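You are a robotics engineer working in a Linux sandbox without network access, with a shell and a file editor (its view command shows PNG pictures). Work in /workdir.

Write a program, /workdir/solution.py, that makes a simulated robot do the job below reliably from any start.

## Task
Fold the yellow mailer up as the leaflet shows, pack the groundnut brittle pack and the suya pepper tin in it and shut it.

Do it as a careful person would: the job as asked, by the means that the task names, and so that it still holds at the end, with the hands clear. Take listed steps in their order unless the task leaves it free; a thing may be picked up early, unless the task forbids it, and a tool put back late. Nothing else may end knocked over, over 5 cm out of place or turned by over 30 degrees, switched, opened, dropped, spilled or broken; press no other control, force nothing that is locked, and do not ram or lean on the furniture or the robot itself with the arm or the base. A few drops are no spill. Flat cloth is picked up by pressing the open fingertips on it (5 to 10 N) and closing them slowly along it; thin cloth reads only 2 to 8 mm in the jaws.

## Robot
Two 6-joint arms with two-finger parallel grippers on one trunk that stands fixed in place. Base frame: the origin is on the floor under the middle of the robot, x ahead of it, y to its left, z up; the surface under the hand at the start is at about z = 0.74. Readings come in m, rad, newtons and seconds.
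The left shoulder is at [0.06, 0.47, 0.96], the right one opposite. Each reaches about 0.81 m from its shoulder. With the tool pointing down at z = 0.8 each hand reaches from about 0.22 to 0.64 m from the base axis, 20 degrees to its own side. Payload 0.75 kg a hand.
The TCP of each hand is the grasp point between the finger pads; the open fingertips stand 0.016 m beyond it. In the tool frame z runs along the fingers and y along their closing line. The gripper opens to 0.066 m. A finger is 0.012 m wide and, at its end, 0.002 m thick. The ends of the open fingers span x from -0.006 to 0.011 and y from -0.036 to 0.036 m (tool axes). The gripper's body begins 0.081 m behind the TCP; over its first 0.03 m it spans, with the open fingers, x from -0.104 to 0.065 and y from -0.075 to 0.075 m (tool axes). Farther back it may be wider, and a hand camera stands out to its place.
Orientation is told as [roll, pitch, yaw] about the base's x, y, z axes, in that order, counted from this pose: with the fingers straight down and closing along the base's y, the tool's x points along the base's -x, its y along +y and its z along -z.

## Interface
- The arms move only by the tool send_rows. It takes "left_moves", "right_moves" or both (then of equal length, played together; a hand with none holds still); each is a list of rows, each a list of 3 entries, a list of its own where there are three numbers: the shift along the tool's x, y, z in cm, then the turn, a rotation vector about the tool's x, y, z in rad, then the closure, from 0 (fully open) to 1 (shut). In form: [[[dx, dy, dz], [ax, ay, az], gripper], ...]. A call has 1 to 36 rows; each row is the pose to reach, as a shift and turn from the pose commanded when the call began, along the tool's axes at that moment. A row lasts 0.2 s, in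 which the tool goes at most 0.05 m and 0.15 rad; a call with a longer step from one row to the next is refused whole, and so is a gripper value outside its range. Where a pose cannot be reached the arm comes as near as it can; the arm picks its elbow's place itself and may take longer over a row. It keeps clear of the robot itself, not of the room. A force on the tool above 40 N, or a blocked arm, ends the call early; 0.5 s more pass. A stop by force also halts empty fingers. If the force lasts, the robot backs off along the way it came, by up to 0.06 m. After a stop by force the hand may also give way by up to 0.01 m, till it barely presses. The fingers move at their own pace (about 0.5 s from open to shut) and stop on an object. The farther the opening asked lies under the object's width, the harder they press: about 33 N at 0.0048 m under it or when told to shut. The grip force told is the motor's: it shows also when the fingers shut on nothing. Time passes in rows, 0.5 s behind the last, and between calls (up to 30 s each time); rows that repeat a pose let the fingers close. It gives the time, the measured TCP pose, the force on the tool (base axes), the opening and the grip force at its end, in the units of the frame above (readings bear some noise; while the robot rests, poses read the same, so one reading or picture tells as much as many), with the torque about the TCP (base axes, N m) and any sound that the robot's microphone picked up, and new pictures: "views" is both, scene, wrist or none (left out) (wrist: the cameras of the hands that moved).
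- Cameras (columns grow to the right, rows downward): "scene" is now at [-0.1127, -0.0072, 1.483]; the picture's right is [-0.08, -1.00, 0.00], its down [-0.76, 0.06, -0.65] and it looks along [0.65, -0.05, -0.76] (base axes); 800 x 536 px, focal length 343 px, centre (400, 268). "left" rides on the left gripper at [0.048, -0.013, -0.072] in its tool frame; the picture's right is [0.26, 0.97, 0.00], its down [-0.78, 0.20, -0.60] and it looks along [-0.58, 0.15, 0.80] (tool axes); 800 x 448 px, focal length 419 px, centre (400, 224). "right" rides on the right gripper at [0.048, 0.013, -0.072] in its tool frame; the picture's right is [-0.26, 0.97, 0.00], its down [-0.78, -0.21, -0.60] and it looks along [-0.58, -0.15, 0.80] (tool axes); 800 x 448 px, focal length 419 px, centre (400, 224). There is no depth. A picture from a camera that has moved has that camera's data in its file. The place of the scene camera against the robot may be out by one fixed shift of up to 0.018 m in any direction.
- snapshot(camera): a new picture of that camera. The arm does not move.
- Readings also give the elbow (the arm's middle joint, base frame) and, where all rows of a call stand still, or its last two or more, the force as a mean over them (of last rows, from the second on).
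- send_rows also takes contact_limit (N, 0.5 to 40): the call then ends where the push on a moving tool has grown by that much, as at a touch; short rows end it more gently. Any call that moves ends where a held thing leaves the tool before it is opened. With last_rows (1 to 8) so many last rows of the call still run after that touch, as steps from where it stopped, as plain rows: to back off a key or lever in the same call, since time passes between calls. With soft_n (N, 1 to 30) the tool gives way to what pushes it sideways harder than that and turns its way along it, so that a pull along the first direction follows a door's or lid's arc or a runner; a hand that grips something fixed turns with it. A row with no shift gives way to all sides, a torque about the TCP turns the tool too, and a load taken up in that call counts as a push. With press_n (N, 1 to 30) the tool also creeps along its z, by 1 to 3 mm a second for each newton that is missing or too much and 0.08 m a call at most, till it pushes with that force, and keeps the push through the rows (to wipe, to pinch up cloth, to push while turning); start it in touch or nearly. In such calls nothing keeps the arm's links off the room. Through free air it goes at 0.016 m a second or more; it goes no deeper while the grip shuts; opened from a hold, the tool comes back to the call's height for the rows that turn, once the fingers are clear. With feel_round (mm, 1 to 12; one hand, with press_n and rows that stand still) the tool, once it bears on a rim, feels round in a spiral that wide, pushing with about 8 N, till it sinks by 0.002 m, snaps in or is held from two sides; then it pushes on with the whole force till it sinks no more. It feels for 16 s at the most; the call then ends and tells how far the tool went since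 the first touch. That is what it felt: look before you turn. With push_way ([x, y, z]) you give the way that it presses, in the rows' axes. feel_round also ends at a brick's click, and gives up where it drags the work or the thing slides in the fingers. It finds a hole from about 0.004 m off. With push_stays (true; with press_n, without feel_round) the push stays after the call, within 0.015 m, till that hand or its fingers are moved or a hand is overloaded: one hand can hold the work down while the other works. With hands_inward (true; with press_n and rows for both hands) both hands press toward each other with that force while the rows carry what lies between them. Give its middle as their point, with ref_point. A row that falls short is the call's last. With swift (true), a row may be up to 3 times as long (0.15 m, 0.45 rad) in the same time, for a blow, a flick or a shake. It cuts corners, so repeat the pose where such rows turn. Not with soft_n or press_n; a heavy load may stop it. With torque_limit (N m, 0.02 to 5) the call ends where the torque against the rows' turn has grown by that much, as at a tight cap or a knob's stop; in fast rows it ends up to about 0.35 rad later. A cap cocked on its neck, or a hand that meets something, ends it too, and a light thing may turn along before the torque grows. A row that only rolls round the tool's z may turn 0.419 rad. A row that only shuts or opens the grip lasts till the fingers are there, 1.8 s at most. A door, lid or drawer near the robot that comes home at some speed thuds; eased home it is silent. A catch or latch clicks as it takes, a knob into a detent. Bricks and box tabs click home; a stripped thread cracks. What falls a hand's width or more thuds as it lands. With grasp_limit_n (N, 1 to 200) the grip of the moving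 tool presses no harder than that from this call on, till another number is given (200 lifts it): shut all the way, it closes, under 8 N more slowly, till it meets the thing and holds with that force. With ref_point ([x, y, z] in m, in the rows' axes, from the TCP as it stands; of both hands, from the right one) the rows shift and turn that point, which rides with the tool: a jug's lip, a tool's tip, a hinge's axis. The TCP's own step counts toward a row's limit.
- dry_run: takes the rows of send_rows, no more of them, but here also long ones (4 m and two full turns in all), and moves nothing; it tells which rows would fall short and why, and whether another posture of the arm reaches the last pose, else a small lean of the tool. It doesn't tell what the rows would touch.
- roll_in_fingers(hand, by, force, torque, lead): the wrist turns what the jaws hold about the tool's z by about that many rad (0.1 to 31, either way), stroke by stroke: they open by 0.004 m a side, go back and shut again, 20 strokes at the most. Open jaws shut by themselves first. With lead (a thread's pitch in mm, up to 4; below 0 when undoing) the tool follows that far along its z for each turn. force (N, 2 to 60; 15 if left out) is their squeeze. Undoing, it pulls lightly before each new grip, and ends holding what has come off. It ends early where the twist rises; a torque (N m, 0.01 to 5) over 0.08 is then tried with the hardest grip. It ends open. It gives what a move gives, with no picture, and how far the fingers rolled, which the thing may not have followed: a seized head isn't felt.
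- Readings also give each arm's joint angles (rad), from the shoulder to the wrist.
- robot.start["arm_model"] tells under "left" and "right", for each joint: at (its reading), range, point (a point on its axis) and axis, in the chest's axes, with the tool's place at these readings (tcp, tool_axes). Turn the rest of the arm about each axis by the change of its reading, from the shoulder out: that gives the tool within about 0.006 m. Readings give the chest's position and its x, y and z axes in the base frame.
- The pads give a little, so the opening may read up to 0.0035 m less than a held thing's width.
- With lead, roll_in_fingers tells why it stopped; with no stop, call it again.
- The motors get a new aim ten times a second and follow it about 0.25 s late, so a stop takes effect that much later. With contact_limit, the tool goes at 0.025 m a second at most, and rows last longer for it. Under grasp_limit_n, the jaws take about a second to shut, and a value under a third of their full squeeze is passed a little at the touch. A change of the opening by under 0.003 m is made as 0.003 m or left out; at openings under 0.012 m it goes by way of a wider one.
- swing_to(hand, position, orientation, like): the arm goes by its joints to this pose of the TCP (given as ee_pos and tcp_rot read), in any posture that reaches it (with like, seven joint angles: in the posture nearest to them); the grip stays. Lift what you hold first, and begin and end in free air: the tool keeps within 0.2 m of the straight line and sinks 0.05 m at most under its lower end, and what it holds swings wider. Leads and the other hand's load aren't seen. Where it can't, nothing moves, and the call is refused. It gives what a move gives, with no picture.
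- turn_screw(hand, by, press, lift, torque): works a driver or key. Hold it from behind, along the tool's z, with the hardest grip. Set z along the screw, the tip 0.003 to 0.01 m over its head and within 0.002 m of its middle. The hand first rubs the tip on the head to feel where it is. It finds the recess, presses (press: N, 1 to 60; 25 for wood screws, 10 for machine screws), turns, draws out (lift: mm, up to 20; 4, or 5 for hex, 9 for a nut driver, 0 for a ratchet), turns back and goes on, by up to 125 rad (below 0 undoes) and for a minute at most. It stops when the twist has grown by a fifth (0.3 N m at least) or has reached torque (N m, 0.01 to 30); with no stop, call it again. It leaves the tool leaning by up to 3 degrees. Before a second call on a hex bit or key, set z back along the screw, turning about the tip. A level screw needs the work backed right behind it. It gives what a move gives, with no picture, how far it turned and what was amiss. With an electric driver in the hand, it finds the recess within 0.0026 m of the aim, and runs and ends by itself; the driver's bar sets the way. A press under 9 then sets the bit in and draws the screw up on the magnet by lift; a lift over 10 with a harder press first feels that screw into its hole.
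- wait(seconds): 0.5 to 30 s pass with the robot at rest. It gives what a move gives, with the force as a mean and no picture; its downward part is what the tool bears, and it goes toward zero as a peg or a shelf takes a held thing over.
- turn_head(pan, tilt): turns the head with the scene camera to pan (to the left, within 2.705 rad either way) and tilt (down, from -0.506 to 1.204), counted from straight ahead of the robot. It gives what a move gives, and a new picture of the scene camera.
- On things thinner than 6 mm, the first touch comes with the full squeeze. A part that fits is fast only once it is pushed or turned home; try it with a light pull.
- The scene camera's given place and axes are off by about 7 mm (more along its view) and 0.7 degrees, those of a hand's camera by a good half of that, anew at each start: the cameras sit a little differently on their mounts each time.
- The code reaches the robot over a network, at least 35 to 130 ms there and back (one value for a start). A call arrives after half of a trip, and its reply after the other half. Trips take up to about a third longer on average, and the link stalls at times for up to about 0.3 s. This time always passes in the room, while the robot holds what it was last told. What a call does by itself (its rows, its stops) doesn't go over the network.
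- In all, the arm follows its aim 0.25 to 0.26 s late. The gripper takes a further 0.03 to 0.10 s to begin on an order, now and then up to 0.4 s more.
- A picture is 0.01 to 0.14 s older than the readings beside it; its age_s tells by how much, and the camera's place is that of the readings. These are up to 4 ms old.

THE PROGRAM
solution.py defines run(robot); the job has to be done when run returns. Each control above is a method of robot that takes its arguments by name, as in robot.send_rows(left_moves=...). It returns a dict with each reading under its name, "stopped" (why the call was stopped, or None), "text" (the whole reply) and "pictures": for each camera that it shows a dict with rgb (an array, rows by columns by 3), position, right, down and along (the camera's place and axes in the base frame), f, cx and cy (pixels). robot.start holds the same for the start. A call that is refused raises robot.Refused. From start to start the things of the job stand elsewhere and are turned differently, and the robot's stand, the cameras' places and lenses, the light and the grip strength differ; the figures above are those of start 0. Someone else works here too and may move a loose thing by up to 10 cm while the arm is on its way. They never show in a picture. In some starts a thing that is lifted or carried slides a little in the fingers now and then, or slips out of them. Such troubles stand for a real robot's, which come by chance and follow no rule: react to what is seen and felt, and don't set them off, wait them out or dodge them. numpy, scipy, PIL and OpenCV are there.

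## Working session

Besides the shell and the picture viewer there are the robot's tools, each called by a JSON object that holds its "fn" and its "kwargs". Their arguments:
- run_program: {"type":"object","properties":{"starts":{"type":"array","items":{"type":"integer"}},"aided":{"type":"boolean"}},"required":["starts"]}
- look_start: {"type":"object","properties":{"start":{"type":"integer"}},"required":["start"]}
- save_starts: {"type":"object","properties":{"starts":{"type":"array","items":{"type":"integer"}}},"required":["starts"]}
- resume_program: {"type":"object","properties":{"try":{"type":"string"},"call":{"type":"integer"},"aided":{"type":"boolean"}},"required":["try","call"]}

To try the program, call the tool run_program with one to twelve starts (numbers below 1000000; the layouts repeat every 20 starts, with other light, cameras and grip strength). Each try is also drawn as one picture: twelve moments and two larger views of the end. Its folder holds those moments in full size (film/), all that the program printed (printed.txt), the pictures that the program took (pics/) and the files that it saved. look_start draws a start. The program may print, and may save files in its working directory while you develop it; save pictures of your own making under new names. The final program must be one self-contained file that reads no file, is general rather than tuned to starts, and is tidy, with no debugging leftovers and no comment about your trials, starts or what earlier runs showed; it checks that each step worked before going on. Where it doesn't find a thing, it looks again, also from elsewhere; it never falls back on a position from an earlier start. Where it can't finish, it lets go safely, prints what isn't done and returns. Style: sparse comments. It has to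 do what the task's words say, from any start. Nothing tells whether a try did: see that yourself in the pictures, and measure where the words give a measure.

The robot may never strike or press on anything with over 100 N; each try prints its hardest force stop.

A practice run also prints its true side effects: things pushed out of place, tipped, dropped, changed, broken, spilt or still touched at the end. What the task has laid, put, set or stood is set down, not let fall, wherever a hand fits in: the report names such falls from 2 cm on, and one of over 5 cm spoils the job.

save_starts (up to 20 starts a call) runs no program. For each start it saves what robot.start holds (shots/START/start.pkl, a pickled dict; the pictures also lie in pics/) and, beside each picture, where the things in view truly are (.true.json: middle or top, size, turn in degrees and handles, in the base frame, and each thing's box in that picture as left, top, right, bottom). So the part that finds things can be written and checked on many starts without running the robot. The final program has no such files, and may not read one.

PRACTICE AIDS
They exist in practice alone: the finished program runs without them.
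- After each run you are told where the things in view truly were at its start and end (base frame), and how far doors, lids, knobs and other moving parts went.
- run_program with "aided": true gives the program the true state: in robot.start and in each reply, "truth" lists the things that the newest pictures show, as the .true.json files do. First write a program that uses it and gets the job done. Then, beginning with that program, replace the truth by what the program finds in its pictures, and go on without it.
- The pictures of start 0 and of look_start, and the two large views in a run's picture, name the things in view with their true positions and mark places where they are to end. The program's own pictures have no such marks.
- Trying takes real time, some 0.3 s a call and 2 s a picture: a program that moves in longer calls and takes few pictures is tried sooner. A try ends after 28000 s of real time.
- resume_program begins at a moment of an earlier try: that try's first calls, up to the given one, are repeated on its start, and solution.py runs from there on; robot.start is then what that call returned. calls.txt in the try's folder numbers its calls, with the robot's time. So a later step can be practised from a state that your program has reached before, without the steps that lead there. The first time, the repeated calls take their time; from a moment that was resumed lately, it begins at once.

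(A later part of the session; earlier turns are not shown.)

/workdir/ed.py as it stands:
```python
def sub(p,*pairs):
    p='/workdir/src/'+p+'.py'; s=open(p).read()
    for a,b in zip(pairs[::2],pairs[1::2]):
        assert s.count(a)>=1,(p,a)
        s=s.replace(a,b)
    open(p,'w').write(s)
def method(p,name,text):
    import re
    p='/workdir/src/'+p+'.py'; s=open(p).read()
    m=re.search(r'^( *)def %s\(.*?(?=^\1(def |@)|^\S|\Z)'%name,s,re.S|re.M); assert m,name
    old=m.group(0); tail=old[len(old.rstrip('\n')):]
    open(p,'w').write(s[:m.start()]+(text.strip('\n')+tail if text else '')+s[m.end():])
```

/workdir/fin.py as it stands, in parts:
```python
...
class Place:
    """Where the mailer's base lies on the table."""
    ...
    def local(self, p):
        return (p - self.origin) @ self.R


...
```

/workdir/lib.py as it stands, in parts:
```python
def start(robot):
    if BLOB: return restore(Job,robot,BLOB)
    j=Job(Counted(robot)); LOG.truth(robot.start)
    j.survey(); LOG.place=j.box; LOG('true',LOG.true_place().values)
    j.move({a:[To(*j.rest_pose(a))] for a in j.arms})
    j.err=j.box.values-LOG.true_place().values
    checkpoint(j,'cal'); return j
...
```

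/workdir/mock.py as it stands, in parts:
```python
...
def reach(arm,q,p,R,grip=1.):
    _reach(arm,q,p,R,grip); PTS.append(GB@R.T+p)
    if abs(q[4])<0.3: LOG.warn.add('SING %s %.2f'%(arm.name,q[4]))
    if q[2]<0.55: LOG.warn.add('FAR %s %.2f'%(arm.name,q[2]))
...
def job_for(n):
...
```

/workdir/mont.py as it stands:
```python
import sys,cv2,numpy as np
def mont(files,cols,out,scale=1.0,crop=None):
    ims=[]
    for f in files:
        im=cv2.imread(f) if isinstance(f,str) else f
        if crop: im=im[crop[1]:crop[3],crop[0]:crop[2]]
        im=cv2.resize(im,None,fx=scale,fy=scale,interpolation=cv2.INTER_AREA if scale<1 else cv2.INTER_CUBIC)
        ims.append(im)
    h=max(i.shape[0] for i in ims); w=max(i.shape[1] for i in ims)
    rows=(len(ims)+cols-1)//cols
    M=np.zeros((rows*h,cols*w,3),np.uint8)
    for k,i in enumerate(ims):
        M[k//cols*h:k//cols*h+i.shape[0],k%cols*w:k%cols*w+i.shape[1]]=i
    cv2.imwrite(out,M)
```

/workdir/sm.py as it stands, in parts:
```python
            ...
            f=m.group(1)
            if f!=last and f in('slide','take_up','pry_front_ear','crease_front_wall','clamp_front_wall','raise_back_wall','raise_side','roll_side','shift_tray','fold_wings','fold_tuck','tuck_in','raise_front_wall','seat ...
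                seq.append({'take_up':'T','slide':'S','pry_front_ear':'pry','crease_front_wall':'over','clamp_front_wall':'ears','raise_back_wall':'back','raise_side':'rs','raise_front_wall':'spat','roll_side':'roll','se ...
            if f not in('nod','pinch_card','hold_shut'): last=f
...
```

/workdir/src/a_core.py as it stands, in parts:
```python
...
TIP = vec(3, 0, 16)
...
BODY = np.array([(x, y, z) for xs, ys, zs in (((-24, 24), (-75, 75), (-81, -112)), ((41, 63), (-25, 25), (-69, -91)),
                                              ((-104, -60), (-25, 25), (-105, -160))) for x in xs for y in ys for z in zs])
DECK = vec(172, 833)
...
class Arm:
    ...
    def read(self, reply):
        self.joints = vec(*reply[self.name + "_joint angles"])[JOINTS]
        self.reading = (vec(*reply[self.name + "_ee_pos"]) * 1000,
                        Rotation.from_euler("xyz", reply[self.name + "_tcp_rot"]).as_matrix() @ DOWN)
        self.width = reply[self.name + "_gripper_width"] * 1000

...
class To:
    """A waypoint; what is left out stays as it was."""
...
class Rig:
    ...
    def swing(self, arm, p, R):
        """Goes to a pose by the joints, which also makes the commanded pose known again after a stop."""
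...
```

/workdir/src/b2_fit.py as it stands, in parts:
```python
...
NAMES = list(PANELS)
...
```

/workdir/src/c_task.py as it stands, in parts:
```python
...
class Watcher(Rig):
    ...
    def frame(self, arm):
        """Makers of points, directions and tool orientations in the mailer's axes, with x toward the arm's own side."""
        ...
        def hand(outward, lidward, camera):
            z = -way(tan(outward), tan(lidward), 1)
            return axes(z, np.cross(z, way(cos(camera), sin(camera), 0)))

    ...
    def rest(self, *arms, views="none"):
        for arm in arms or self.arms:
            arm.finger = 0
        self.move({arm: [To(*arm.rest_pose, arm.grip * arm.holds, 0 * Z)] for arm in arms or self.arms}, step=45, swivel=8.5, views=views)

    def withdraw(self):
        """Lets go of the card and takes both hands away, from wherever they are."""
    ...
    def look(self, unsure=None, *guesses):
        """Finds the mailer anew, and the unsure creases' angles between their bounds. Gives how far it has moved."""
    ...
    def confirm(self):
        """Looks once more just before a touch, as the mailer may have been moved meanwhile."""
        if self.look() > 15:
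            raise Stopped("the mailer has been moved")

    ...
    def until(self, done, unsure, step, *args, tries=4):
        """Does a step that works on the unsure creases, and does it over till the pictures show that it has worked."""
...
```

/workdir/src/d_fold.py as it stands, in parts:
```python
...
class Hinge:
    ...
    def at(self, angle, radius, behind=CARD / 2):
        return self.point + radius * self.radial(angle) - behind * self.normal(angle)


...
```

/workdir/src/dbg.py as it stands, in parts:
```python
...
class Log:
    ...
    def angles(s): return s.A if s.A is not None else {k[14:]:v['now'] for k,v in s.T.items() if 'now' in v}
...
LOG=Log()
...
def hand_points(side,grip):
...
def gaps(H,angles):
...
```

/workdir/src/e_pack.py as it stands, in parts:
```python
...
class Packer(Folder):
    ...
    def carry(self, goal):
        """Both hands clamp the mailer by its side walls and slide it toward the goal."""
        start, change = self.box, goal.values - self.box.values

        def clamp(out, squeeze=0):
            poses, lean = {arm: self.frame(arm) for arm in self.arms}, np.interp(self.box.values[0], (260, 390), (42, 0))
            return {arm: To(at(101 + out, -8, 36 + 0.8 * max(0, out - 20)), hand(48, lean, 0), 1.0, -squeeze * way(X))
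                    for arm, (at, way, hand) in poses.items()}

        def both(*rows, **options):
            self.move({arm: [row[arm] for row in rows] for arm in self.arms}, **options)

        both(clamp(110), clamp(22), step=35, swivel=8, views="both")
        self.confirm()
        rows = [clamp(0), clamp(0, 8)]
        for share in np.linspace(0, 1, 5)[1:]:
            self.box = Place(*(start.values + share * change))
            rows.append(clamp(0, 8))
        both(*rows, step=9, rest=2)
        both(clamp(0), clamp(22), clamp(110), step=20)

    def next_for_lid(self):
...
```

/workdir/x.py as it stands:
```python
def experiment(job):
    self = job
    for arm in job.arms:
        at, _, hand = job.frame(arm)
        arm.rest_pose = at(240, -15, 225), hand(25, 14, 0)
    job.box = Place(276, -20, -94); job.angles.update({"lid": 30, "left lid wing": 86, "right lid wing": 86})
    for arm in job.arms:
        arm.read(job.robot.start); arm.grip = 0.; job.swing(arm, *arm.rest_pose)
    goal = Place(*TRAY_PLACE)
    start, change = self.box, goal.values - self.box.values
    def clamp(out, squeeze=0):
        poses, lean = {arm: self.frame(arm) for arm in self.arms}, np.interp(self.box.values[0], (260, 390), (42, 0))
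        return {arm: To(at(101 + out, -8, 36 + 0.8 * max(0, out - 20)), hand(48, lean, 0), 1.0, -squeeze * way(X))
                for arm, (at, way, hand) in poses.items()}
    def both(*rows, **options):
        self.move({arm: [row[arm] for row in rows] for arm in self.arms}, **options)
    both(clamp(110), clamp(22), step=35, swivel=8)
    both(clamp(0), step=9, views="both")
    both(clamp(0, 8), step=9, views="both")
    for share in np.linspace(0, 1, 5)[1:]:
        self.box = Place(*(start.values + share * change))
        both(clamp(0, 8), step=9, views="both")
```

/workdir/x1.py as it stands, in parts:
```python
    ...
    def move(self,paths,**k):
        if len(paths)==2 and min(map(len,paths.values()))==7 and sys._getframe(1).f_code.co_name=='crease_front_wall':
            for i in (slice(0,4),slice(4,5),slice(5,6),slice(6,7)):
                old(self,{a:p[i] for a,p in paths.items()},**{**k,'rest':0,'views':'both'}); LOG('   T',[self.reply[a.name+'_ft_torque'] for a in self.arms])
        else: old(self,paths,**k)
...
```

{"fn": "resume_program", "kwargs": {"try": "069_start101", "call": 237, "aided": true}}

```text
start 101: the program ran to its end; ended at 648 s after 9 calls; force stops 0; side effects: none; picture: runs/072_start101/film.png
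truly, at the start (base frame, m): yellow mailer middle [0.319, 0.087, 0.741], turned -100.0 degrees; groundnut brittle pack middle [0.526, -0.193, 0.749], turned -97.0 degrees; yellow mailer inside top [0.323, 0.086, 0.743], turned -100.0 degrees; suya pepper tin middle [0.56, 0.285, 0.749], turned 7.0 degrees; yellow mailer right back ear middle [0.387, -0.048, 0.741], turned to 0.0 degrees (shut 90.0, open 0.0); yellow mailer right outer wall middle [0.297, -0.042, 0.741], turned to -0.0 degrees (shut 90.0, open 0.0); yellow mailer right wall top middle [0.291, -0.078, 0.741], turned to 0.0 degrees (shut 90.0, open 0.0); yellow mailer right inner wall middle [0.285, -0.113, 0.741], turned to 0.0 degrees (shut 90.0, open 0.0); yellow mailer left inner wall middle [0.353, 0.286, 0.741], turned to 0.0 degrees (shut 90.0, open 0.0); yellow mailer right lid wing middle [0.48, -0.053, 0.741], turned to 0.0 degrees (shut 90.0, open 0.0); yellow mailer left back ear middle [0.428, 0.191, 0.741], turned to 0.0 degrees (shut 90.0, open 0.0); yellow mailer right front ear middle [0.21, -0.018, 0.741], turned to -0.0 degrees (shut 90.0, open 0.0); yellow mailer left wall top middle [0.347, 0.251, 0.741], turned to 0.0 degrees (shut 90.0, open 0.0); yellow mailer back wall middle [0.409, 0.071, 0.741], turned to -0.0 degrees (shut 90.0, open 0.0); yellow mailer left outer wall middle [0.341, 0.216, 0.741], turned to -0.0 degrees (shut 90.0, open 0.0); yellow mailer left lid wing middle [0.517, 0.166, 0.741], turned to 0.0 degrees (shut 90.0, open 0.0)
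truly, at the end (base frame, m): yellow mailer middle [0.271, -0.01, 0.741], turned -93.0 degrees; groundnut brittle pack middle [0.284, -0.038, 0.752], turned -2.0 degrees; yellow mailer inside top [0.275, -0.01, 0.743], turned -93.0 degrees; suya pepper tin middle [0.303, 0.026, 0.752], turned -29.0 degrees; yellow mailer left wall top middle [0.276, 0.085, 0.807], turned to 82.4 degrees (shut 90.0, open 0.0); yellow mailer left outer wall middle [0.276, 0.088, 0.774], turned to 89.6 degrees (shut 90.0, open 0.0); yellow mailer left inner wall middle [0.275, 0.081, 0.775], turned to 96.9 degrees (shut 90.0, open 0.0); yellow mailer left lid wing middle [0.284, 0.078, 0.844], turned to 86.0 degrees (shut 90.0, open 0.0); yellow mailer right wall top middle [0.266, -0.105, 0.807], turned to 82.4 degrees (shut 90.0, open 0.0); yellow mailer right inner wall middle [0.266, -0.102, 0.775], turned to 96.9 degrees (shut 90.0, open 0.0); yellow mailer right outer wall middle [0.266, -0.109, 0.774], turned to 89.6 degrees (shut 90.0, open 0.0); yellow mailer right lid wing middle [0.274, -0.1, 0.844], turned to 85.4 degrees (shut 90.0, open 0.0); yellow mailer back wall middle [0.329, -0.013, 0.774], turned to 90.3 degrees (shut 90.0, open 0.0); yellow mailer lid middle [0.3, -0.012, 0.856], turned to 30.3 degrees (shut 90.0, open 0.0); yellow mailer front wall middle [0.212, -0.007, 0.774], turned to 89.5 degrees (shut 90.0, open 0.0); yellow mailer tuck flap middle [0.257, -0.01, 0.93], turned to -0.7 degrees (shut 90.0, open 0.0)
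truly, parts that move: yellow mailer right back ear turns from 90 (shut) to 0 (open) degrees: 0 at the start, 0 to 0 on the way, 0 at the end; yellow mailer right outer wall turns from 90 (shut) to 0 (open) degrees: -0 at the start, -0 to 90.4 on the way, 89.6 at the end; yellow mailer right wall top turns from 90 (shut) to 0 (open) degrees: 0 at the start, 0 to 82.4 on the way, 82.4 at the end; yellow mailer right inner wall turns from 90 (shut) to 0 (open) degrees: 0 at the start, 0 to 96.9 on the way, 96.9 at the end; yellow mailer left inner wall turns from 90 (shut) to 0 (open) degrees: 0 at the start, 0 to 96.9 on the way, 96.9 at the end; yellow mailer right lid wing turns from 90 (shut) to 0 (open) degrees: 0 at the start, 0 to 87.4 on the way, 85.4 at the end; yellow mailer left back ear turns from 90 (shut) to 0 (open) degrees: 0 at the start, 0 to 0 on the way, 0 at the end; yellow mailer right front ear turns from 90 (shut) to 0 (open) degrees: -0 at the start, -0 to -0 on the way, -0 at the end
The mailer is folded, packed and shut.
```

```bash
cd /workdir && ./lg 072 190; cat sh.py | head -20; python3 sh.py 072 3 0.6 s-6 s-4 s-2 l-6 l-4 l-2
```

```text
229 experiment:7 |L p(-261 58 224) e(-1 -0 -1) F(0 1 3) w66   # M(271 -21 741)y-94 t0 F=90 B=90 lid=30 tuck=-1 lfe=90 rfe=89 lbe=90 rbe=90 lo=90 lt=82 li=97 ro=90 rt=82 ri=97 lw=86 rw=86 
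230 experiment:7 |R p(219 77 224) e(-1 0 -1) F(-1 0 2) w66   
231 experiment:16 |L p(-121 -8 36) e(2 0 -2) F(-2 -3 3) w0 |R p(125 -9 38) e(2 -1 1) F(4 -3 3) w0   
232 experiment:17 |L p(-103 -7 34) e(-2 1 -2) F(-8 -4 4) w0 |R p(103 -7 34) e(2 1 -2) F(8 -4 4) w0   # M(271 -22 741)y-94 t0 
233 experiment:18 |L p(-102 -6 34) e(-1 2 -2) F(-15 -5 4) w0 |R p(103 -7 34) e(2 1 -2) F(13 -2 1) w0   # lw=88 rw=87 
234 experiment:21 |L p(-102 -8 33) e(-1 0 -3) F(-5 6 -6) w0 |R p(103 -9 35) e(2 -1 -1) F(11 -2 -5) w0   # M(271 -16 741)y-94 t0 
235 experiment:21 |L p(-102 -8 35) e(-1 -0 -1) F(-5 5 -5) w0 |R p(102 -9 35) e(1 -1 -1) F(9 0 -5) w0   # M(272 -10 741)y-92 t0 
236 experiment:21 |L p(-103 -9 35) e(-2 -1 -1) F(-4 6 -5) w0 |R p(102 -9 36) e(1 -1 0) F(12 -5 3) w0   # M(273 -6 741)y-91 t0 
237 experiment:21 |L p(-90 -17 41) e(11 -9 5) F(4 5 -6) w0 |R p(91 -15 39) e(-10 -7 3) F(3 -4 4) w0   # M(271 -10 741)y-93 t0 lw=86 rw=85 
import sys,glob,os
from mont import *
# sh.py run|last cols scale kind[:i,j,k | :a-b]   (indices into the list of that kind's pictures)
R=sys.argv[1]
R=sorted(glob.glob('runs/*'))[-1] if R=='last' else sorted(glob.glob('runs/'+R+'*'))[-1]
cols=int(sys.argv[2]); sc=float(sys.argv[3])
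if os.path.exists('m1.png'): os.remove('m1.png')
N={'r':'right','l':'left','s':'scene','a':'*'}; fs=[]
for i in sys.argv[4:]:
    al=[f for f in sorted(glob.glob(f'{R}/pics/*_{N[i[0]]}.png')) if '/000_' not in f]
    fs+=al if len(i)==1 else sum([eval('al[%s]'%k) if ':' in k else [al[int(k)]] for k in i[1:].split(',')],[])
ims=[]
for f in fs:
    im=cv2.imread(f)
    if 'scene' in f: im=cv2.resize(im[150:374,200:600],None,fx=2,fy=2,interpolation=cv2.INTER_CUBIC)
    cv2.putText(im,os.path.basename(f)[:5],(5,30),0,1,(255,255,255),2); ims.append(im)
mont(ims,cols,'m1.png',sc)
```

View /workdir/m1.png

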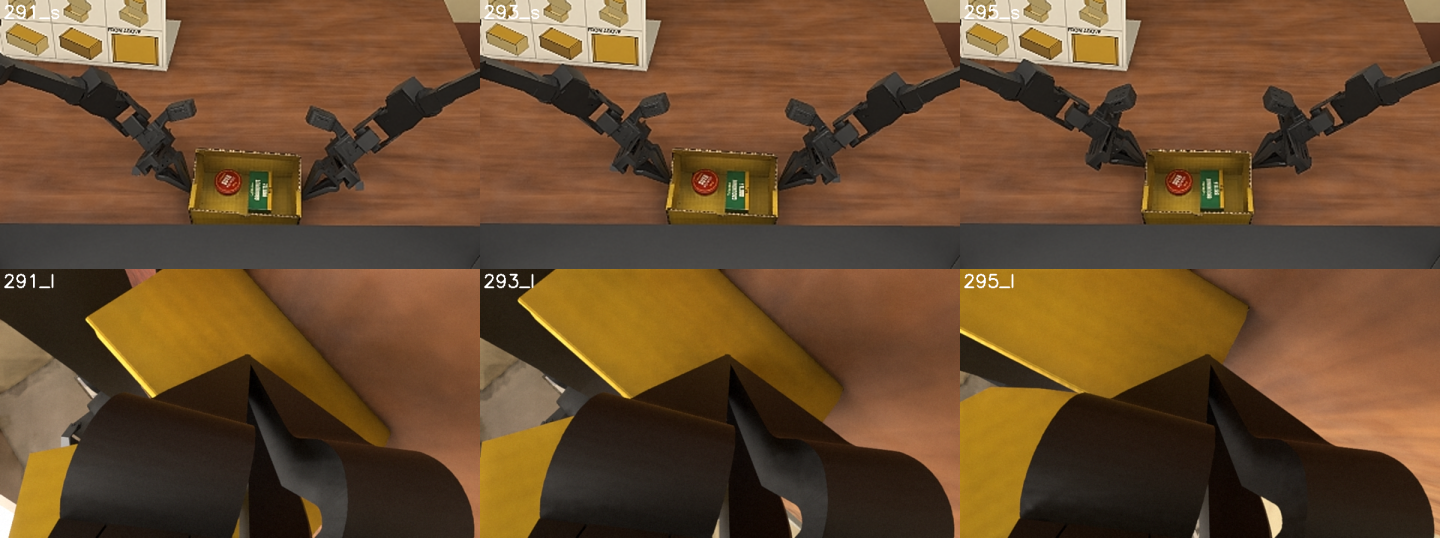

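```bash
cd /workdir && python3 - <<'EOF'
s=open('x.py').read()
s=s.replace("at(101 + out, -8, 36 + 0.8 * max(0, out - 20)), hand(48, lean, 0)","at(101 + out, 5, 36 + 0.8 * max(0, out - 20)), hand(58, 0, -90)")
s=s.replace(', views="both")',')')
s+="    both(clamp(0), clamp(22), clamp(110), step=20)\n"
open('x.py','w').write(s)
EOF
python3 mk.py exp 8 069 x.py
```

```text
runs/069_start101 ['== checkpoint 8 call 228 t 597.8 clicks 4\n']
1902 lines
```

{"fn": "resume_program", "kwargs": {"try": "069_start101", "call": 237, "aided": true}}

```text
start 101: the program ran to its end; ended at 651 s after 10 calls; force stops 0; side effects: none; picture: runs/073_start101/film.png
truly, at the start (base frame, m): yellow mailer middle [0.319, 0.087, 0.741], turned -100.0 degrees; groundnut brittle pack middle [0.526, -0.193, 0.749], turned -97.0 degrees; yellow mailer inside top [0.323, 0.086, 0.743], turned -100.0 degrees; suya pepper tin middle [0.56, 0.285, 0.749], turned 7.0 degrees; yellow mailer right back ear middle [0.387, -0.048, 0.741], turned to 0.0 degrees (shut 90.0, open 0.0); yellow mailer right outer wall middle [0.297, -0.042, 0.741], turned to -0.0 degrees (shut 90.0, open 0.0); yellow mailer right wall top middle [0.291, -0.078, 0.741], turned to 0.0 degrees (shut 90.0, open 0.0); yellow mailer right inner wall middle [0.285, -0.113, 0.741], turned to 0.0 degrees (shut 90.0, open 0.0); yellow mailer left inner wall middle [0.353, 0.286, 0.741], turned to 0.0 degrees (shut 90.0, open 0.0); yellow mailer right lid wing middle [0.48, -0.053, 0.741], turned to 0.0 degrees (shut 90.0, open 0.0); yellow mailer left back ear middle [0.428, 0.191, 0.741], turned to 0.0 degrees (shut 90.0, open 0.0); yellow mailer right front ear middle [0.21, -0.018, 0.741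], turned to -0.0 degrees (shut 90.0, open 0.0); yellow mailer left wall top middle [0.347, 0.251, 0.741], turned to 0.0 degrees (shut 90.0, open 0.0); yellow mailer back wall middle [0.409, 0.071, 0.741], turned to -0.0 degrees (shut 90.0, open 0.0); yellow mailer left outer wall middle [0.341, 0.216, 0.741], turned to -0.0 degrees (shut 90.0, open 0.0); yellow mailer left lid wing middle [0.517, 0.166, 0.741], turned to 0.0 degrees (shut 90.0, open 0.0)
truly, at the end (base frame, m): yellow mailer middle [0.272, -0.011, 0.741], turned -92.0 degrees; groundnut brittle pack middle [0.286, -0.038, 0.752], turned -1.0 degrees; yellow mailer inside top [0.276, -0.011, 0.743], turned -92.0 degrees; suya pepper tin middle [0.304, 0.026, 0.752], turned -29.0 degrees; yellow mailer right lid wing middle [0.277, -0.1, 0.844], turned to 85.4 degrees (shut 90.0, open 0.0); yellow mailer right wall top middle [0.268, -0.106, 0.807], turned to 82.4 degrees (shut 90.0, open 0.0); yellow mailer left lid wing middle [0.284, 0.078, 0.844], turned to 86.0 degrees (shut 90.0, open 0.0); yellow mailer left wall top middle [0.276, 0.085, 0.807], turned to 82.4 degrees (shut 90.0, open 0.0); yellow mailer right inner wall middle [0.269, -0.102, 0.775], turned to 96.9 degrees (shut 90.0, open 0.0); yellow mailer left outer wall middle [0.276, 0.088, 0.774], turned to 89.6 degrees (shut 90.0, open 0.0); yellow mailer left inner wall middle [0.276, 0.081, 0.775], turned to 96.9 degrees (shut 90.0, open 0.0); yellow mailer lid middle [0.302, -0.012, 0.856], turned to 30.3 degrees (shut 90.0, open 0.0); yellow mailer back wall middle [0.331, -0.013, 0.774], turned to 90.3 degrees (shut 90.0, open 0.0); yellow mailer tuck flap middle [0.258, -0.01, 0.93], turned to -0.7 degrees (shut 90.0, open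 0.0); yellow mailer front wall middle [0.213, -0.008, 0.774], turned to 89.5 degrees (shut 90.0, open 0.0); leaflet middle [0.739, 0.37, 0.873], turned -96.0 degrees
truly, parts that move: yellow mailer right back ear turns from 90 (shut) to 0 (open) degrees: 0 at the start, 0 to 0 on the way, 0 at the end; yellow mailer right outer wall turns from 90 (shut) to 0 (open) degrees: -0 at the start, -0 to 90.4 on the way, 89.6 at the end; yellow mailer right wall top turns from 90 (shut) to 0 (open) degrees: 0 at the start, 0 to 82.4 on the way, 82.4 at the end; yellow mailer right inner wall turns from 90 (shut) to 0 (open) degrees: 0 at the start, 0 to 96.9 on the way, 96.9 at the end; yellow mailer left inner wall turns from 90 (shut) to 0 (open) degrees: 0 at the start, 0 to 96.9 on the way, 96.9 at the end; yellow mailer right lid wing turns from 90 (shut) to 0 (open) degrees: 0 at the start, 0 to 87.3 on the way, 85.4 at the end; yellow mailer left back ear turns from 90 (shut) to 0 (open) degrees: 0 at the start, 0 to 0 on the way, 0 at the end; yellow mailer right front ear turns from 90 (shut) to 0 (open) degrees: -0 at the start, -0 to -0 on the way, -0 at the end
The mailer is folded, packed and shut.
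```

```bash
cd /workdir && ./lg 073 190 | tail -8
```

```text
231 experiment:16 |L p(-124 7 39) e(-1 2 1) F(-2 -2 4) w0 |R p(125 4 35) e(2 -1 -2) F(3 -2 4) w0   
232 experiment:17 |L p(-102 7 36) e(-1 2 0) F(-4 -2 4) w0 |R p(103 4 34) e(2 -1 -2) F(4 -2 4) w0   
233 experiment:18 |L p(-98 5 36) e(3 -0 -0) F(-8 -2 3) w0 |R p(100 2 34) e(-1 -3 -2) F(7 -3 2) w0   # M(271 -23 741)y-94 t0 lw=87 
234 experiment:21 |L p(-97 1 37) e(4 -4 1) F(-6 -3 4) w0 |R p(100 3 35) e(-1 -2 -1) F(8 -5 3) w0   # M(271 -17 741)y-93 t0 lw=88 rw=87 
235 experiment:21 |L p(-98 1 36) e(3 -4 -0) F(-8 -5 5) w0 |R p(99 1 35) e(-2 -4 -1) F(10 -5 4) w0   # M(271 -11 741)y-92 t0 
236 experiment:21 |L p(-98 0 36) e(3 -5 -0) F(-7 -4 4) w0 |R p(99 1 36) e(-2 -4 0) F(9 -5 3) w0   # M(272 -6 741)y-91 t0 
237 experiment:21 |L p(-90 -5 39) e(11 -10 3) F(-2 -5 3) w0 |R p(90 -5 38) e(-11 -10 2) F(3 -6 4) w0   # M(272 -11 741)y-92 t0 lw=86 rw=85 
238 experiment:22 |L p(-211 4 106) e(-0 -1 -2) F(2 7 -5) w0 |R p(210 5 107) e(-1 -0 -1) F(-2 6 -4) w0   
```

```bash
cd /workdir && cat > t1.py <<'EOF'
import sys; sys.argv=['x']
from mock import *
j=job_for(0)
base=dict.fromkeys(NAMES[1:],0.); base.update({k:90 for k in NAMES[1:] if 'ear' in k or 'wall' in k})
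states=[{**base,'lid':l,'tuck flap':t,'left lid wing':w,'right lid wing':w} for l,t,w in ((32,0,86),(35,42,86),(50,42,88),(-14,0,0))]
def test(spot,ori,places):
    worst={}
    for arm in j.arms[1:]:
        j.box=Place(*places[0]); at,way,hand=j.frame(arm); R=hand(*ori); p=at(*spot)
        H={k:j.box.local(v@R.T+p-R@TIP) for k,v in hand_points(arm.side,1.).items()}
        for st in states:
            for k,v in gaps(H,st).items(): worst['card']=min(worst.get('card',99),v)
    for pl in places:
        for arm in j.arms:
            j.box=Place(*pl); at,way,hand=j.frame(arm); R=hand(*ori); p=at(*spot); body=p+(BODY-TIP)@R.T
            worst['deck']=min(worst.get('deck',99),np.linalg.norm(np.maximum(body[:,::2]-DECK,0),axis=1).min()); worst['reach']=max(worst.get('reach',0),arm.reach(p,R)); worst['table']=min(worst.get('table',99),body[:,2].min()-740)
    return worst
LOG.A=None
for name,y,places,lids in (('front',-70,[(265,0,-90),(285,0,-110),(285,0,-70)],(-20,-10,0)),('back',70,[(460,0,-90),(445,0,-110),(445,0,-70)],(0,10,20))):
    out=[]
    for x,z,o,l,c in product((75,85),(45,),(20,30,40,50,60),lids,range(-180,180,45)):
        w=test((x,y,z),(o,l,c),places); out.append((min(w['card'],w['deck']-8,575-w['reach'],w['table']),x,z,o,l,c,{k:round(v) for k,v in w.items()}))
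    out.sort(key=lambda r:-r[0]); print(name); [print('%.0f'%r[0],r[1:]) for r in out[:7]]
EOF
python3 t1.py
```

```text
front
3 (85, 45, 20, 0, 0, {'card': 4, 'deck': 11, 'reach': 367, 'table': 99})
3 (75, 45, 20, -10, 90, {'card': 3, 'deck': 12, 'reach': 376, 'table': 99})
3 (85, 45, 20, -10, 90, {'card': 3, 'deck': 12, 'reach': 366, 'table': 99})
3 (85, 45, 20, -20, 135, {'card': 3, 'deck': 11, 'reach': 375, 'table': 99})
2 (85, 45, 20, -10, 135, {'card': 2, 'deck': 23, 'reach': 366, 'table': 99})
1 (85, 45, 20, -10, 45, {'card': 1, 'deck': 13, 'reach': 366, 'table': 99})
1 (75, 45, 20, -10, -135, {'card': 1, 'deck': 12, 'reach': 376, 'table': 99})
back
-22 (85, 45, 50, 0, -180, {'card': 0, 'deck': 99, 'reach': 597, 'table': 41})
-22 (85, 45, 50, 0, -135, {'card': 0, 'deck': 99, 'reach': 597, 'table': 48})
-22 (85, 45, 50, 0, -90, {'card': 0, 'deck': 99, 'reach': 597, 'table': 50})
-22 (85, 45, 50, 0, -45, {'card': 0, 'deck': 99, 'reach': 597, 'table': 50})
-22 (85, 45, 50, 0, 0, {'card': 3, 'deck': 99, 'reach': 597, 'table': 54})
-22 (85, 45, 50, 0, 45, {'card': 0, 'deck': 99, 'reach': 597, 'table': 50})
-22 (85, 45, 50, 0, 90, {'card': 0, 'deck': 99, 'reach': 597, 'table': 50})
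```

```bash
cd /workdir && python3 - <<'EOF'
s=open('x.py').read()
i=s.index("    both(clamp(0), step=9)")
s=s[:i]+'''    both(clamp(0), step=9)
    both(clamp(0, 8), step=9, rest=2)
    self.box = Place(*(start.values + 0.4 * change))
    both(clamp(0, 8), step=45, rest=2)
    both(clamp(0, 18), step=9, rest=2)
    self.box = Place(*(start.values + 0.7 * change))
    both(clamp(0, 18), step=9, rest=2)
    both(clamp(0), clamp(22), clamp(110), step=20)
'''
s=s.replace("at(101 + out, 5,","at(101 + out, -12,")
open('x.py','w').write(s)
EOF
python3 mk.py exp 8 069 x.py
```

```text
runs/069_start101 ['== checkpoint 8 call 228 t 597.8 clicks 4\n']
1904 lines
```

{"fn": "resume_program", "kwargs": {"try": "069_start101", "call": 237, "aided": true}}

```text
start 101: the program ran to its end; ended at 651 s after 9 calls; force stops 0; side effects: none; picture: runs/074_start101/film.png
truly, at the start (base frame, m): yellow mailer middle [0.319, 0.087, 0.741], turned -100.0 degrees; groundnut brittle pack middle [0.526, -0.193, 0.749], turned -97.0 degrees; yellow mailer inside top [0.323, 0.086, 0.743], turned -100.0 degrees; suya pepper tin middle [0.56, 0.285, 0.749], turned 7.0 degrees; yellow mailer right back ear middle [0.387, -0.048, 0.741], turned to 0.0 degrees (shut 90.0, open 0.0); yellow mailer right outer wall middle [0.297, -0.042, 0.741], turned to -0.0 degrees (shut 90.0, open 0.0); yellow mailer right wall top middle [0.291, -0.078, 0.741], turned to 0.0 degrees (shut 90.0, open 0.0); yellow mailer right inner wall middle [0.285, -0.113, 0.741], turned to 0.0 degrees (shut 90.0, open 0.0); yellow mailer left inner wall middle [0.353, 0.286, 0.741], turned to 0.0 degrees (shut 90.0, open 0.0); yellow mailer right lid wing middle [0.48, -0.053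, 0.741], turned to 0.0 degrees (shut 90.0, open 0.0); yellow mailer left back ear middle [0.428, 0.191, 0.741], turned to 0.0 degrees (shut 90.0, open 0.0); yellow mailer right front ear middle [0.21, -0.018, 0.741], turned to -0.0 degrees (shut 90.0, open 0.0); yellow mailer left wall top middle [0.347, 0.251, 0.741], turned to 0.0 degrees (shut 90.0, open 0.0); yellow mailer back wall middle [0.409, 0.071, 0.741], turned to -0.0 degrees (shut 90.0, open 0.0); yellow mailer left outer wall middle [0.341, 0.216, 0.741], turned to -0.0 degrees (shut 90.0, open 0.0); yellow mailer left lid wing middle [0.517, 0.166, 0.741], turned to 0.0 degrees (shut 90.0, open 0.0)
truly, at the end (base frame, m): yellow mailer middle [0.287, -0.007, 0.741], turned -91.0 degrees; groundnut brittle pack middle [0.301, -0.035, 0.752], turned 0.0 degrees; yellow mailer inside top [0.291, -0.008, 0.743], turned -91.0 degrees; suya pepper tin middle [0.318, 0.03, 0.752], turned -28.0 degrees; yellow mailer right lid wing middle [0.293, -0.097, 0.844], turned to 85.4 degrees (shut 90.0, open 0.0); yellow mailer left lid wing middle [0.297, 0.081, 0.844], turned to 86.0 degrees (shut 90.0, open 0.0); yellow mailer right wall top middle [0.285, -0.103, 0.807], turned to 82.4 degrees (shut 90.0, open 0.0); yellow mailer left wall top middle [0.289, 0.088, 0.807], turned to 82.4 degrees (shut 90.0, open 0.0); yellow mailer right outer wall middle [0.285, -0.106, 0.774], turned to 89.6 degrees (shut 90.0, open 0.0); yellow mailer left outer wall middle [0.289, 0.091, 0.774], turned to 89.6 degrees (shut 90.0, open 0.0); yellow mailer right inner wall middle [0.285, -0.099, 0.775], turned to 96.9 degrees (shut 90.0, open 0.0); yellow mailer left inner wall middle [0.289, 0.084, 0.775], turned to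 96.9 degrees (shut 90.0, open 0.0); yellow mailer lid middle [0.316, -0.008, 0.856], turned to 30.4 degrees (shut 90.0, open 0.0); yellow mailer back wall middle [0.346, -0.009, 0.774], turned to 90.3 degrees (shut 90.0, open 0.0); yellow mailer tuck flap middle [0.273, -0.007, 0.93], turned to -0.7 degrees (shut 90.0, open 0.0); yellow mailer front wall middle [0.228, -0.006, 0.774], turned to 89.5 degrees (shut 90.0, open 0.0)
truly, parts that move: yellow mailer right back ear turns from 90 (shut) to 0 (open) degrees: 0 at the start, 0 to 0 on the way, 0 at the end; yellow mailer right outer wall turns from 90 (shut) to 0 (open) degrees: -0 at the start, -0 to 90.4 on the way, 89.6 at the end; yellow mailer right wall top turns from 90 (shut) to 0 (open) degrees: 0 at the start, 0 to 82.4 on the way, 82.4 at the end; yellow mailer right inner wall turns from 90 (shut) to 0 (open) degrees: 0 at the start, 0 to 96.9 on the way, 96.9 at the end; yellow mailer left inner wall turns from 90 (shut) to 0 (open) degrees: 0 at the start, 0 to 96.9 on the way, 96.9 at the end; yellow mailer right lid wing turns from 90 (shut) to 0 (open) degrees: 0 at the start, 0 to 87.4 on the way, 85.4 at the end; yellow mailer left back ear turns from 90 (shut) to 0 (open) degrees: 0 at the start, 0 to 0 on the way, 0 at the end; yellow mailer right front ear turns from 90 (shut) to 0 (open) degrees: -0 at the start, -0 to -0 on the way, -0 at the end
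The mailer is folded, packed and shut.
```

```bash
cd /workdir && ./lg 074 190 | tail -7
```

```text
231 experiment:16 |L p(-124 -9 39) e(-1 3 2) F(-2 -2 4) w0 |R p(125 -13 35) e(2 -1 -2) F(3 -2 4) w0   
232 experiment:17 |L p(-102 -10 36) e(-1 2 -0) F(-4 -2 4) w0 |R p(103 -12 34) e(2 -0 -2) F(4 -2 4) w0   
233 experiment:18 |L p(-98 -14 36) e(3 -2 0) F(-8 -3 4) w0 |R p(100 -15 34) e(-1 -3 -2) F(6 -1 1) w0   # M(271 -23 741)y-94 t0 
234 experiment:20 |L p(-99 -15 35) e(2 -3 -1) F(-8 -3 2) w0 |R p(99 -15 35) e(-2 -3 -1) F(9 -4 5) w0   # M(271 -13 741)y-93 t0 lw=88 rw=87 
235 experiment:21 |L p(-98 -15 36) e(3 -3 -0) F(-17 -2 3) w0 |R p(98 -15 36) e(-3 -3 0) F(15 -2 3) w0   # M(271 -13 742)y-93 t0 
236 experiment:23 |L p(-98 -17 37) e(3 -5 1) F(-20 -5 4) w0 |R p(99 -15 35) e(-2 -3 -1) F(19 -5 4) w0   # M(287 -7 741)y-91 t0 
237 experiment:24 |L p(-209 -13 108) e(2 -1 -0) F(2 5 -5) w0 |R p(210 -13 107) e(-1 -1 -1) F(-2 5 -6) w0   # lw=86 rw=85 
```

```bash
cd /workdir && cat > e1.py <<'EOF'
from ed import *
method('e_pack','carry','''
    def carry(self, goal):
        """Both hands clamp the mailer by its side walls and slide it toward the goal, never so far that they could slip off."""
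        start, change = self.box, goal.values - self.box.values
        change[0] = np.clip(1.2 * change[0], -58, 58)

        def clamp(out, squeeze=0):
            poses = {arm: self.frame(arm) for arm in self.arms}
            return {arm: To(at(100 + out, -0.25 * change[0], 36 + 0.8 * max(0, out - 20)), hand(58, 0, -90), 1.0, -squeeze * way(X))
                    for arm, (at, way, hand) in poses.items()}

        def both(*rows, **options):
            self.move({arm: [row[arm] for row in rows] for arm in self.arms}, **options)

        both(clamp(110), clamp(22), step=35, swivel=8, views="both")
        self.confirm()
        rows = [clamp(0), clamp(0, 22)]
        for share in np.linspace(0, 1, 5)[1:]:
            self.box = Place(*(start.values + share * change))
            rows.append(clamp(0, 22))
        both(*rows, step=9, rest=2)
        both(clamp(0), clamp(22), clamp(110), step=20)
''')
EOF
python3 e1.py; cat > x.py <<'EOF'
def experiment(job):
    job.cameras = "both"
    for arm in job.arms:
        at, _, hand = job.frame(arm)
        arm.rest_pose = at(240, -15, 225), hand(25, 14, 0)
    job.box = Place(275, -20, -94); job.angles.update({"lid": 30, "left lid wing": 86, "right lid wing": 86})
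    for arm in job.arms:
        arm.read(job.robot.start); arm.grip = 0.; job.swing(arm, *arm.rest_pose)
    job.rest(views="both"); job.look()
    unsure = {"lid": (-25, 94), "tuck flap": (-5, 115), "left lid wing": (-5, 92), "right lid wing": (-5, 92)}
    with suppress(Failed):
        job.until(lambda: job.angles["lid"] > 86 and job.angles["tuck flap"] > 75, unsure, job.next_for_lid, tries=7)
EOF
python3 mk.py exp 8 069 x.py; cat > lg <<'EOF'
#!/bin/bash
R=$(ls -d /workdir/runs/* | tail -1); [ -n "$1" ] && R=$(ls -d /workdir/runs/$1* | tail -1)
grep -v '^left [0-9]\|^right [0-9]\|^snap *$\|^[0-9]* rest:3 *$' $R/log.txt | grep -v '^[0-9]* withdraw[^#]*$' | sed 's/\(r[0-9]* q[0-9.]* o[0-9.]* \)\+\(r[0-9]* q\)/..\2/g' | cut -c1-${2:-230}; grep -i -A12 traceback $R/printed.txt
EOF
```

```text
runs/069_start101 ['== checkpoint 8 call 228 t 597.8 clicks 4\n']
1892 lines
```

{"fn": "resume_program", "kwargs": {"try": "069_start101", "call": 237, "aided": true}}

```text
start 101: the program ran to its end; ended at 752 s after 34 calls; force stops 0; side effects: none; picture: runs/075_start101/film.png
truly, at the start (base frame, m): yellow mailer middle [0.319, 0.087, 0.741], turned -100.0 degrees; groundnut brittle pack middle [0.526, -0.193, 0.749], turned -97.0 degrees; yellow mailer inside top [0.323, 0.086, 0.743], turned -100.0 degrees; suya pepper tin middle [0.56, 0.285, 0.749], turned 7.0 degrees; yellow mailer right back ear middle [0.387, -0.048, 0.741], turned to 0.0 degrees (shut 90.0, open 0.0); yellow mailer right outer wall middle [0.297, -0.042, 0.741], turned to -0.0 degrees (shut 90.0, open 0.0); yellow mailer right wall top middle [0.291, -0.078, 0.741], turned to 0.0 degrees (shut 90.0, open 0.0); yellow mailer right inner wall middle [0.285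, -0.113, 0.741], turned to 0.0 degrees (shut 90.0, open 0.0); yellow mailer left inner wall middle [0.353, 0.286, 0.741], turned to 0.0 degrees (shut 90.0, open 0.0); yellow mailer right lid wing middle [0.48, -0.053, 0.741], turned to 0.0 degrees (shut 90.0, open 0.0); yellow mailer left back ear middle [0.428, 0.191, 0.741], turned to 0.0 degrees (shut 90.0, open 0.0); yellow mailer right front ear middle [0.21, -0.018, 0.741], turned to -0.0 degrees (shut 90.0, open 0.0); yellow mailer left wall top middle [0.347, 0.251, 0.741], turned to 0.0 degrees (shut 90.0, open 0.0); yellow mailer back wall middle [0.409, 0.071, 0.741], turned to -0.0 degrees (shut 90.0, open 0.0); yellow mailer left outer wall middle [0.341, 0.216, 0.741], turned to -0.0 degrees (shut 90.0, open 0.0); yellow mailer left lid wing middle [0.517, 0.166, 0.741], turned to 0.0 degrees (shut 90.0, open 0.0)
truly, at the end (base frame, m): yellow mailer left wall top middle [0.365, 0.092, 0.807], turned to 82.4 degrees (shut 90.0, open 0.0); yellow mailer right wall top middle [0.369, -0.099, 0.807], turned to 82.4 degrees (shut 90.0, open 0.0); yellow mailer left outer wall middle [0.365, 0.095, 0.774], turned to 89.6 degrees (shut 90.0, open 0.0); yellow mailer left lid wing middle [0.366, 0.084, 0.78], turned to 89.1 degrees (shut 90.0, open 0.0); yellow mailer left inner wall middle [0.365, 0.088, 0.775], turned to 96.9 degrees (shut 90.0, open 0.0); yellow mailer right outer wall middle [0.369, -0.102, 0.774], turned to 89.6 degrees (shut 90.0, open 0.0); yellow mailer right lid wing middle [0.37, -0.091, 0.78], turned to 89.1 degrees (shut 90.0, open 0.0); yellow mailer right inner wall middle [0.369, -0.095, 0.775], turned to 96.9 degrees (shut 90.0, open 0.0); yellow mailer lid middle [0.367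, -0.004, 0.804], turned to 91.5 degrees (shut 90.0, open 0.0); yellow mailer front wall middle [0.307, -0.005, 0.774], turned to 89.4 degrees (shut 90.0, open 0.0); yellow mailer tuck flap middle [0.31, -0.005, 0.773], turned to 88.1 degrees (shut 90.0, open 0.0); yellow mailer back wall middle [0.425, -0.002, 0.774], turned to 90.8 degrees (shut 90.0, open 0.0); leaflet middle [0.739, 0.37, 0.873], turned -96.0 degrees
truly, parts that move: yellow mailer right back ear turns from 90 (shut) to 0 (open) degrees: 0 at the start, 0 to 90.9 on the way, 89.5 at the end; yellow mailer right outer wall turns from 90 (shut) to 0 (open) degrees: -0 at the start, -0 to 90.4 on the way, 89.6 at the end; yellow mailer right wall top turns from 90 (shut) to 0 (open) degrees: 0 at the start, 0 to 82.4 on the way, 82.4 at the end; yellow mailer right inner wall turns from 90 (shut) to 0 (open) degrees: 0 at the start, 0 to 96.9 on the way, 96.9 at the end; yellow mailer left inner wall turns from 90 (shut) to 0 (open) degrees: 0 at the start, 0 to 96.9 on the way, 96.9 at the end; yellow mailer right lid wing turns from 90 (shut) to 0 (open) degrees: 0 at the start, 0 to 89.1 on the way, 89.1 at the end; yellow mailer left back ear turns from 90 (shut) to 0 (open) degrees: 0 at the start, 0 to 91 on the way, 89.5 at the end; yellow mailer right front ear turns from 90 (shut) to 0 (open) degrees: -0 at the start, -0 to 89.5 on the way, 89.5 at the end
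The mailer is folded, packed and shut.
```

```bash
cd /workdir && ./lg 075 190 | head -60
```

```text
229 experiment:7 |L p(-261 59 224) e(-1 -0 -1) F(0 1 3) w66   # M(271 -21 741)y-94 t0 F=90 B=90 lid=30 tuck=-1 lfe=90 rfe=89 lbe=90 rbe=90 lo=90 lt=82 li=97 ro=90 rt=82 ri=97 lw=86 rw=86 
230 experiment:7 |R p(219 78 224) e(-1 0 -1) F(-1 0 2) w66   
  look3 ..r130 q0.61 o0.94 (276 -21 -94) d(0.7 0.1 -0.6) 
232 carry:13 |L p(-124 -14 40) e(-2 0 2) F(-3 -4 4) w0 |R p(121 -16 38) e(-1 -2 1) F(3 -2 4) w0  DECK right 11  
  look3 ..r130 q0.72 o0.94 (283 -19 -93) d(-1.7 7.0 1.3) 
233 carry:19 |L p(-99 -19 37) e(1 -4 1) F(-24 -7 3) w0 |R p(98 -17 36) e(-2 -3 0) F(25 -7 4) w0   # M(319 -2 742)y-90 t0 lbe=91 rbe=91 lw=88 rw=87 
234 carry:20 |L p(-209 -15 109) e(1 -0 1) F(2 5 -5) w0 |R p(210 -15 107) e(-0 -0 -1) F(-2 4 -4) w0   # M(320 -2 741)y-90 t0 lbe=90 rbe=90 lw=86 rw=86 
235 rest:3   # rfe=90 
  look3 r0 q0.84 o0.91 (326 -2 -90) d(1.4 1.4 0.1) lid=30/30 tuck=-3/-1 lw=90/86 rw=85/86
236 carry:13 |L p(-122 -12 37) e(0 -1 -0) F(-2 -3 4) w0 |R p(123 -11 36) e(1 -0 -1) F(2 -3 3) w0   
  look3 r0 q0.86 o0.91 (327 -1 -90) d(-0.4 1.5 -0.0) 
237 carry:19 |L p(-98 -15 37) e(2 -4 1) F(-23 -6 5) w0 |R p(99 -14 36) e(-1 -3 -0) F(25 -6 3) w0   # M(359 -2 742)y-90 t0 lbe=91 rbe=91 lw=88 rw=87 
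238 carry:20 |L p(-211 -11 107) e(-1 -0 -1) F(2 6 -5) w0 |R p(208 -11 107) e(-2 -1 -1) F(-1 5 -5) w0   # M(360 -3 741)y-90 t0 lbe=90 rbe=90 lw=86 rw=85 
  look3 r0 q0.86 o0.90 (366 -2 -90) d(-0.5 1.3 -0.3) lid=29/30 tuck=-3/-1 lw=88/86 rw=88/85
240 fold_tuck:8 |R p(109 -12 200) e(0 -0 -1) F(4 -4 2) w38 |L p(-34 106 119) e(2 -0 0) F(-6 -12 2) w0   
  look3 r0 q0.86 o0.90 (366 -1 -90) d(-1.2 1.1 0.1) 
241 fold_tuck:10 |R p(94 -11 201) e(0 1 -0) F(4 -5 3) w38 |L p(18 71 81) e(2 -2 1) F(-7 -9 4) w0   
242 fold_tuck:11 |R p(64 -11 200) e(-0 2 -0) F(2 -3 3) w38 |L p(16 59 80) e(0 0 1) F(8 12 -5) w0   
243 pinch_card:1 |R p(63 -11 199) e(-1 1 -1) F(3 -4 3) w2   # M(360 -2 741)y-90 t0 lid=27 lw=83 rw=84 
244 fold_tuck:14 |R p(61 -31 142) e(-3 -4 -3) F(4 -5 3) w2 |L p(17 58 83) e(1 -1 3) F(-2 0 -0) w0   # M(364 0 741)y-89 t0 lid=33 tuck=90 lw=87 rw=86 
245 fold_tuck:14 |R p(64 -33 175) e(0 -1 -3) F(-3 3 0) w2 |L p(18 59 85) e(2 -0 5) F(3 5 -3) w0   # M(363 -3 741)y-90 t0 lid=31 tuck=42 lw=86 
246 fold_tuck:17 |R p(174 -32 175) e(-0 0 -3) F(-3 5 -7) w26 |L p(-173 96 150) e(0 2 1) F(3 10 -3) w0   
  look3 r0 q0.93 o0.94 (369 -3 -90) d(1.1 1.3 -0.3) lid=31/31 tuck=42/42 lw=85/86 rw=79/86
== checkpoint in call 247 t 697.2 clicks 4
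248 tuck_in:20 |R p(-22 -42 207) e(-0 -3 2) F(10 -9 -3) w66 |L p(-72 111 90) e(1 -2 -2) F(-5 -10 2) w0   
  look3 r0 q0.90 o0.95 (368 -1 -90) d(-1.3 0.2 -0.3) 
249 tuck_in:22 |R p(-21 -40 191) e(-1 -2 1) F(-1 0 2) w66 |L p(-20 79 51) e(-0 -2 -1) F(-5 -8 4) w0   
250 tuck_in:23 |L p(-23 65 53) e(-1 -1 1) F(5 11 -5) w0   
251 lead:2 |R p(-22 -36 97) e(-0 2 -0) F(8 -9 2) w49 |L p(-22 66 56) e(0 -0 4) F(3 9 -3) w0   # M(364 -3 741)y-89 t0 B=91 lid=53 tuck=126 lw=88 rw=88 
253 lead:2 |R p(-17 -39 67) e(5 9 -1) F(1 -2 7) w50 |L p(-21 65 56) e(1 -1 4) F(2 6 -2) w0   # M(364 -6 741)y-89 t0 lid=67 tuck=127 lw=89 rw=89 
255 tuck_in:32 |L p(-209 101 122) e(1 0 -0) F(3 10 -3) w0   # lid=68 
256 tuck_in:36 |R p(-17 7 67) e(5 7 -0) F(11 -6 13) w65   # M(366 -4 741)y-89 t0 F=89 lid=91 tuck=88 
258 hold_shut:2 |R p(-17 8 68) e(5 8 1) F(10 -4 17) w65   
snap # lid=92 
261 hold_shut:6 |R p(-23 0 138) e(-1 -0 1) F(-1 0 -5) w66   
  look3 r0 q0.92 o0.97 (372 -3 -89) d(-0.3 1.4 -0.2) lid=90/92 tuck=85/88 lw=72/89 rw=68/89
```

```bash
cd /workdir && SNAP=0 python3 mk.py 0 8 && sed -i "s/'raise_side','roll_side'/'scoop_side','roll_side'/; s/'raise_side':'rs','raise_front/'scoop_side':'scoop','raise_front/" sm.py
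```

```text
1880 lines
```

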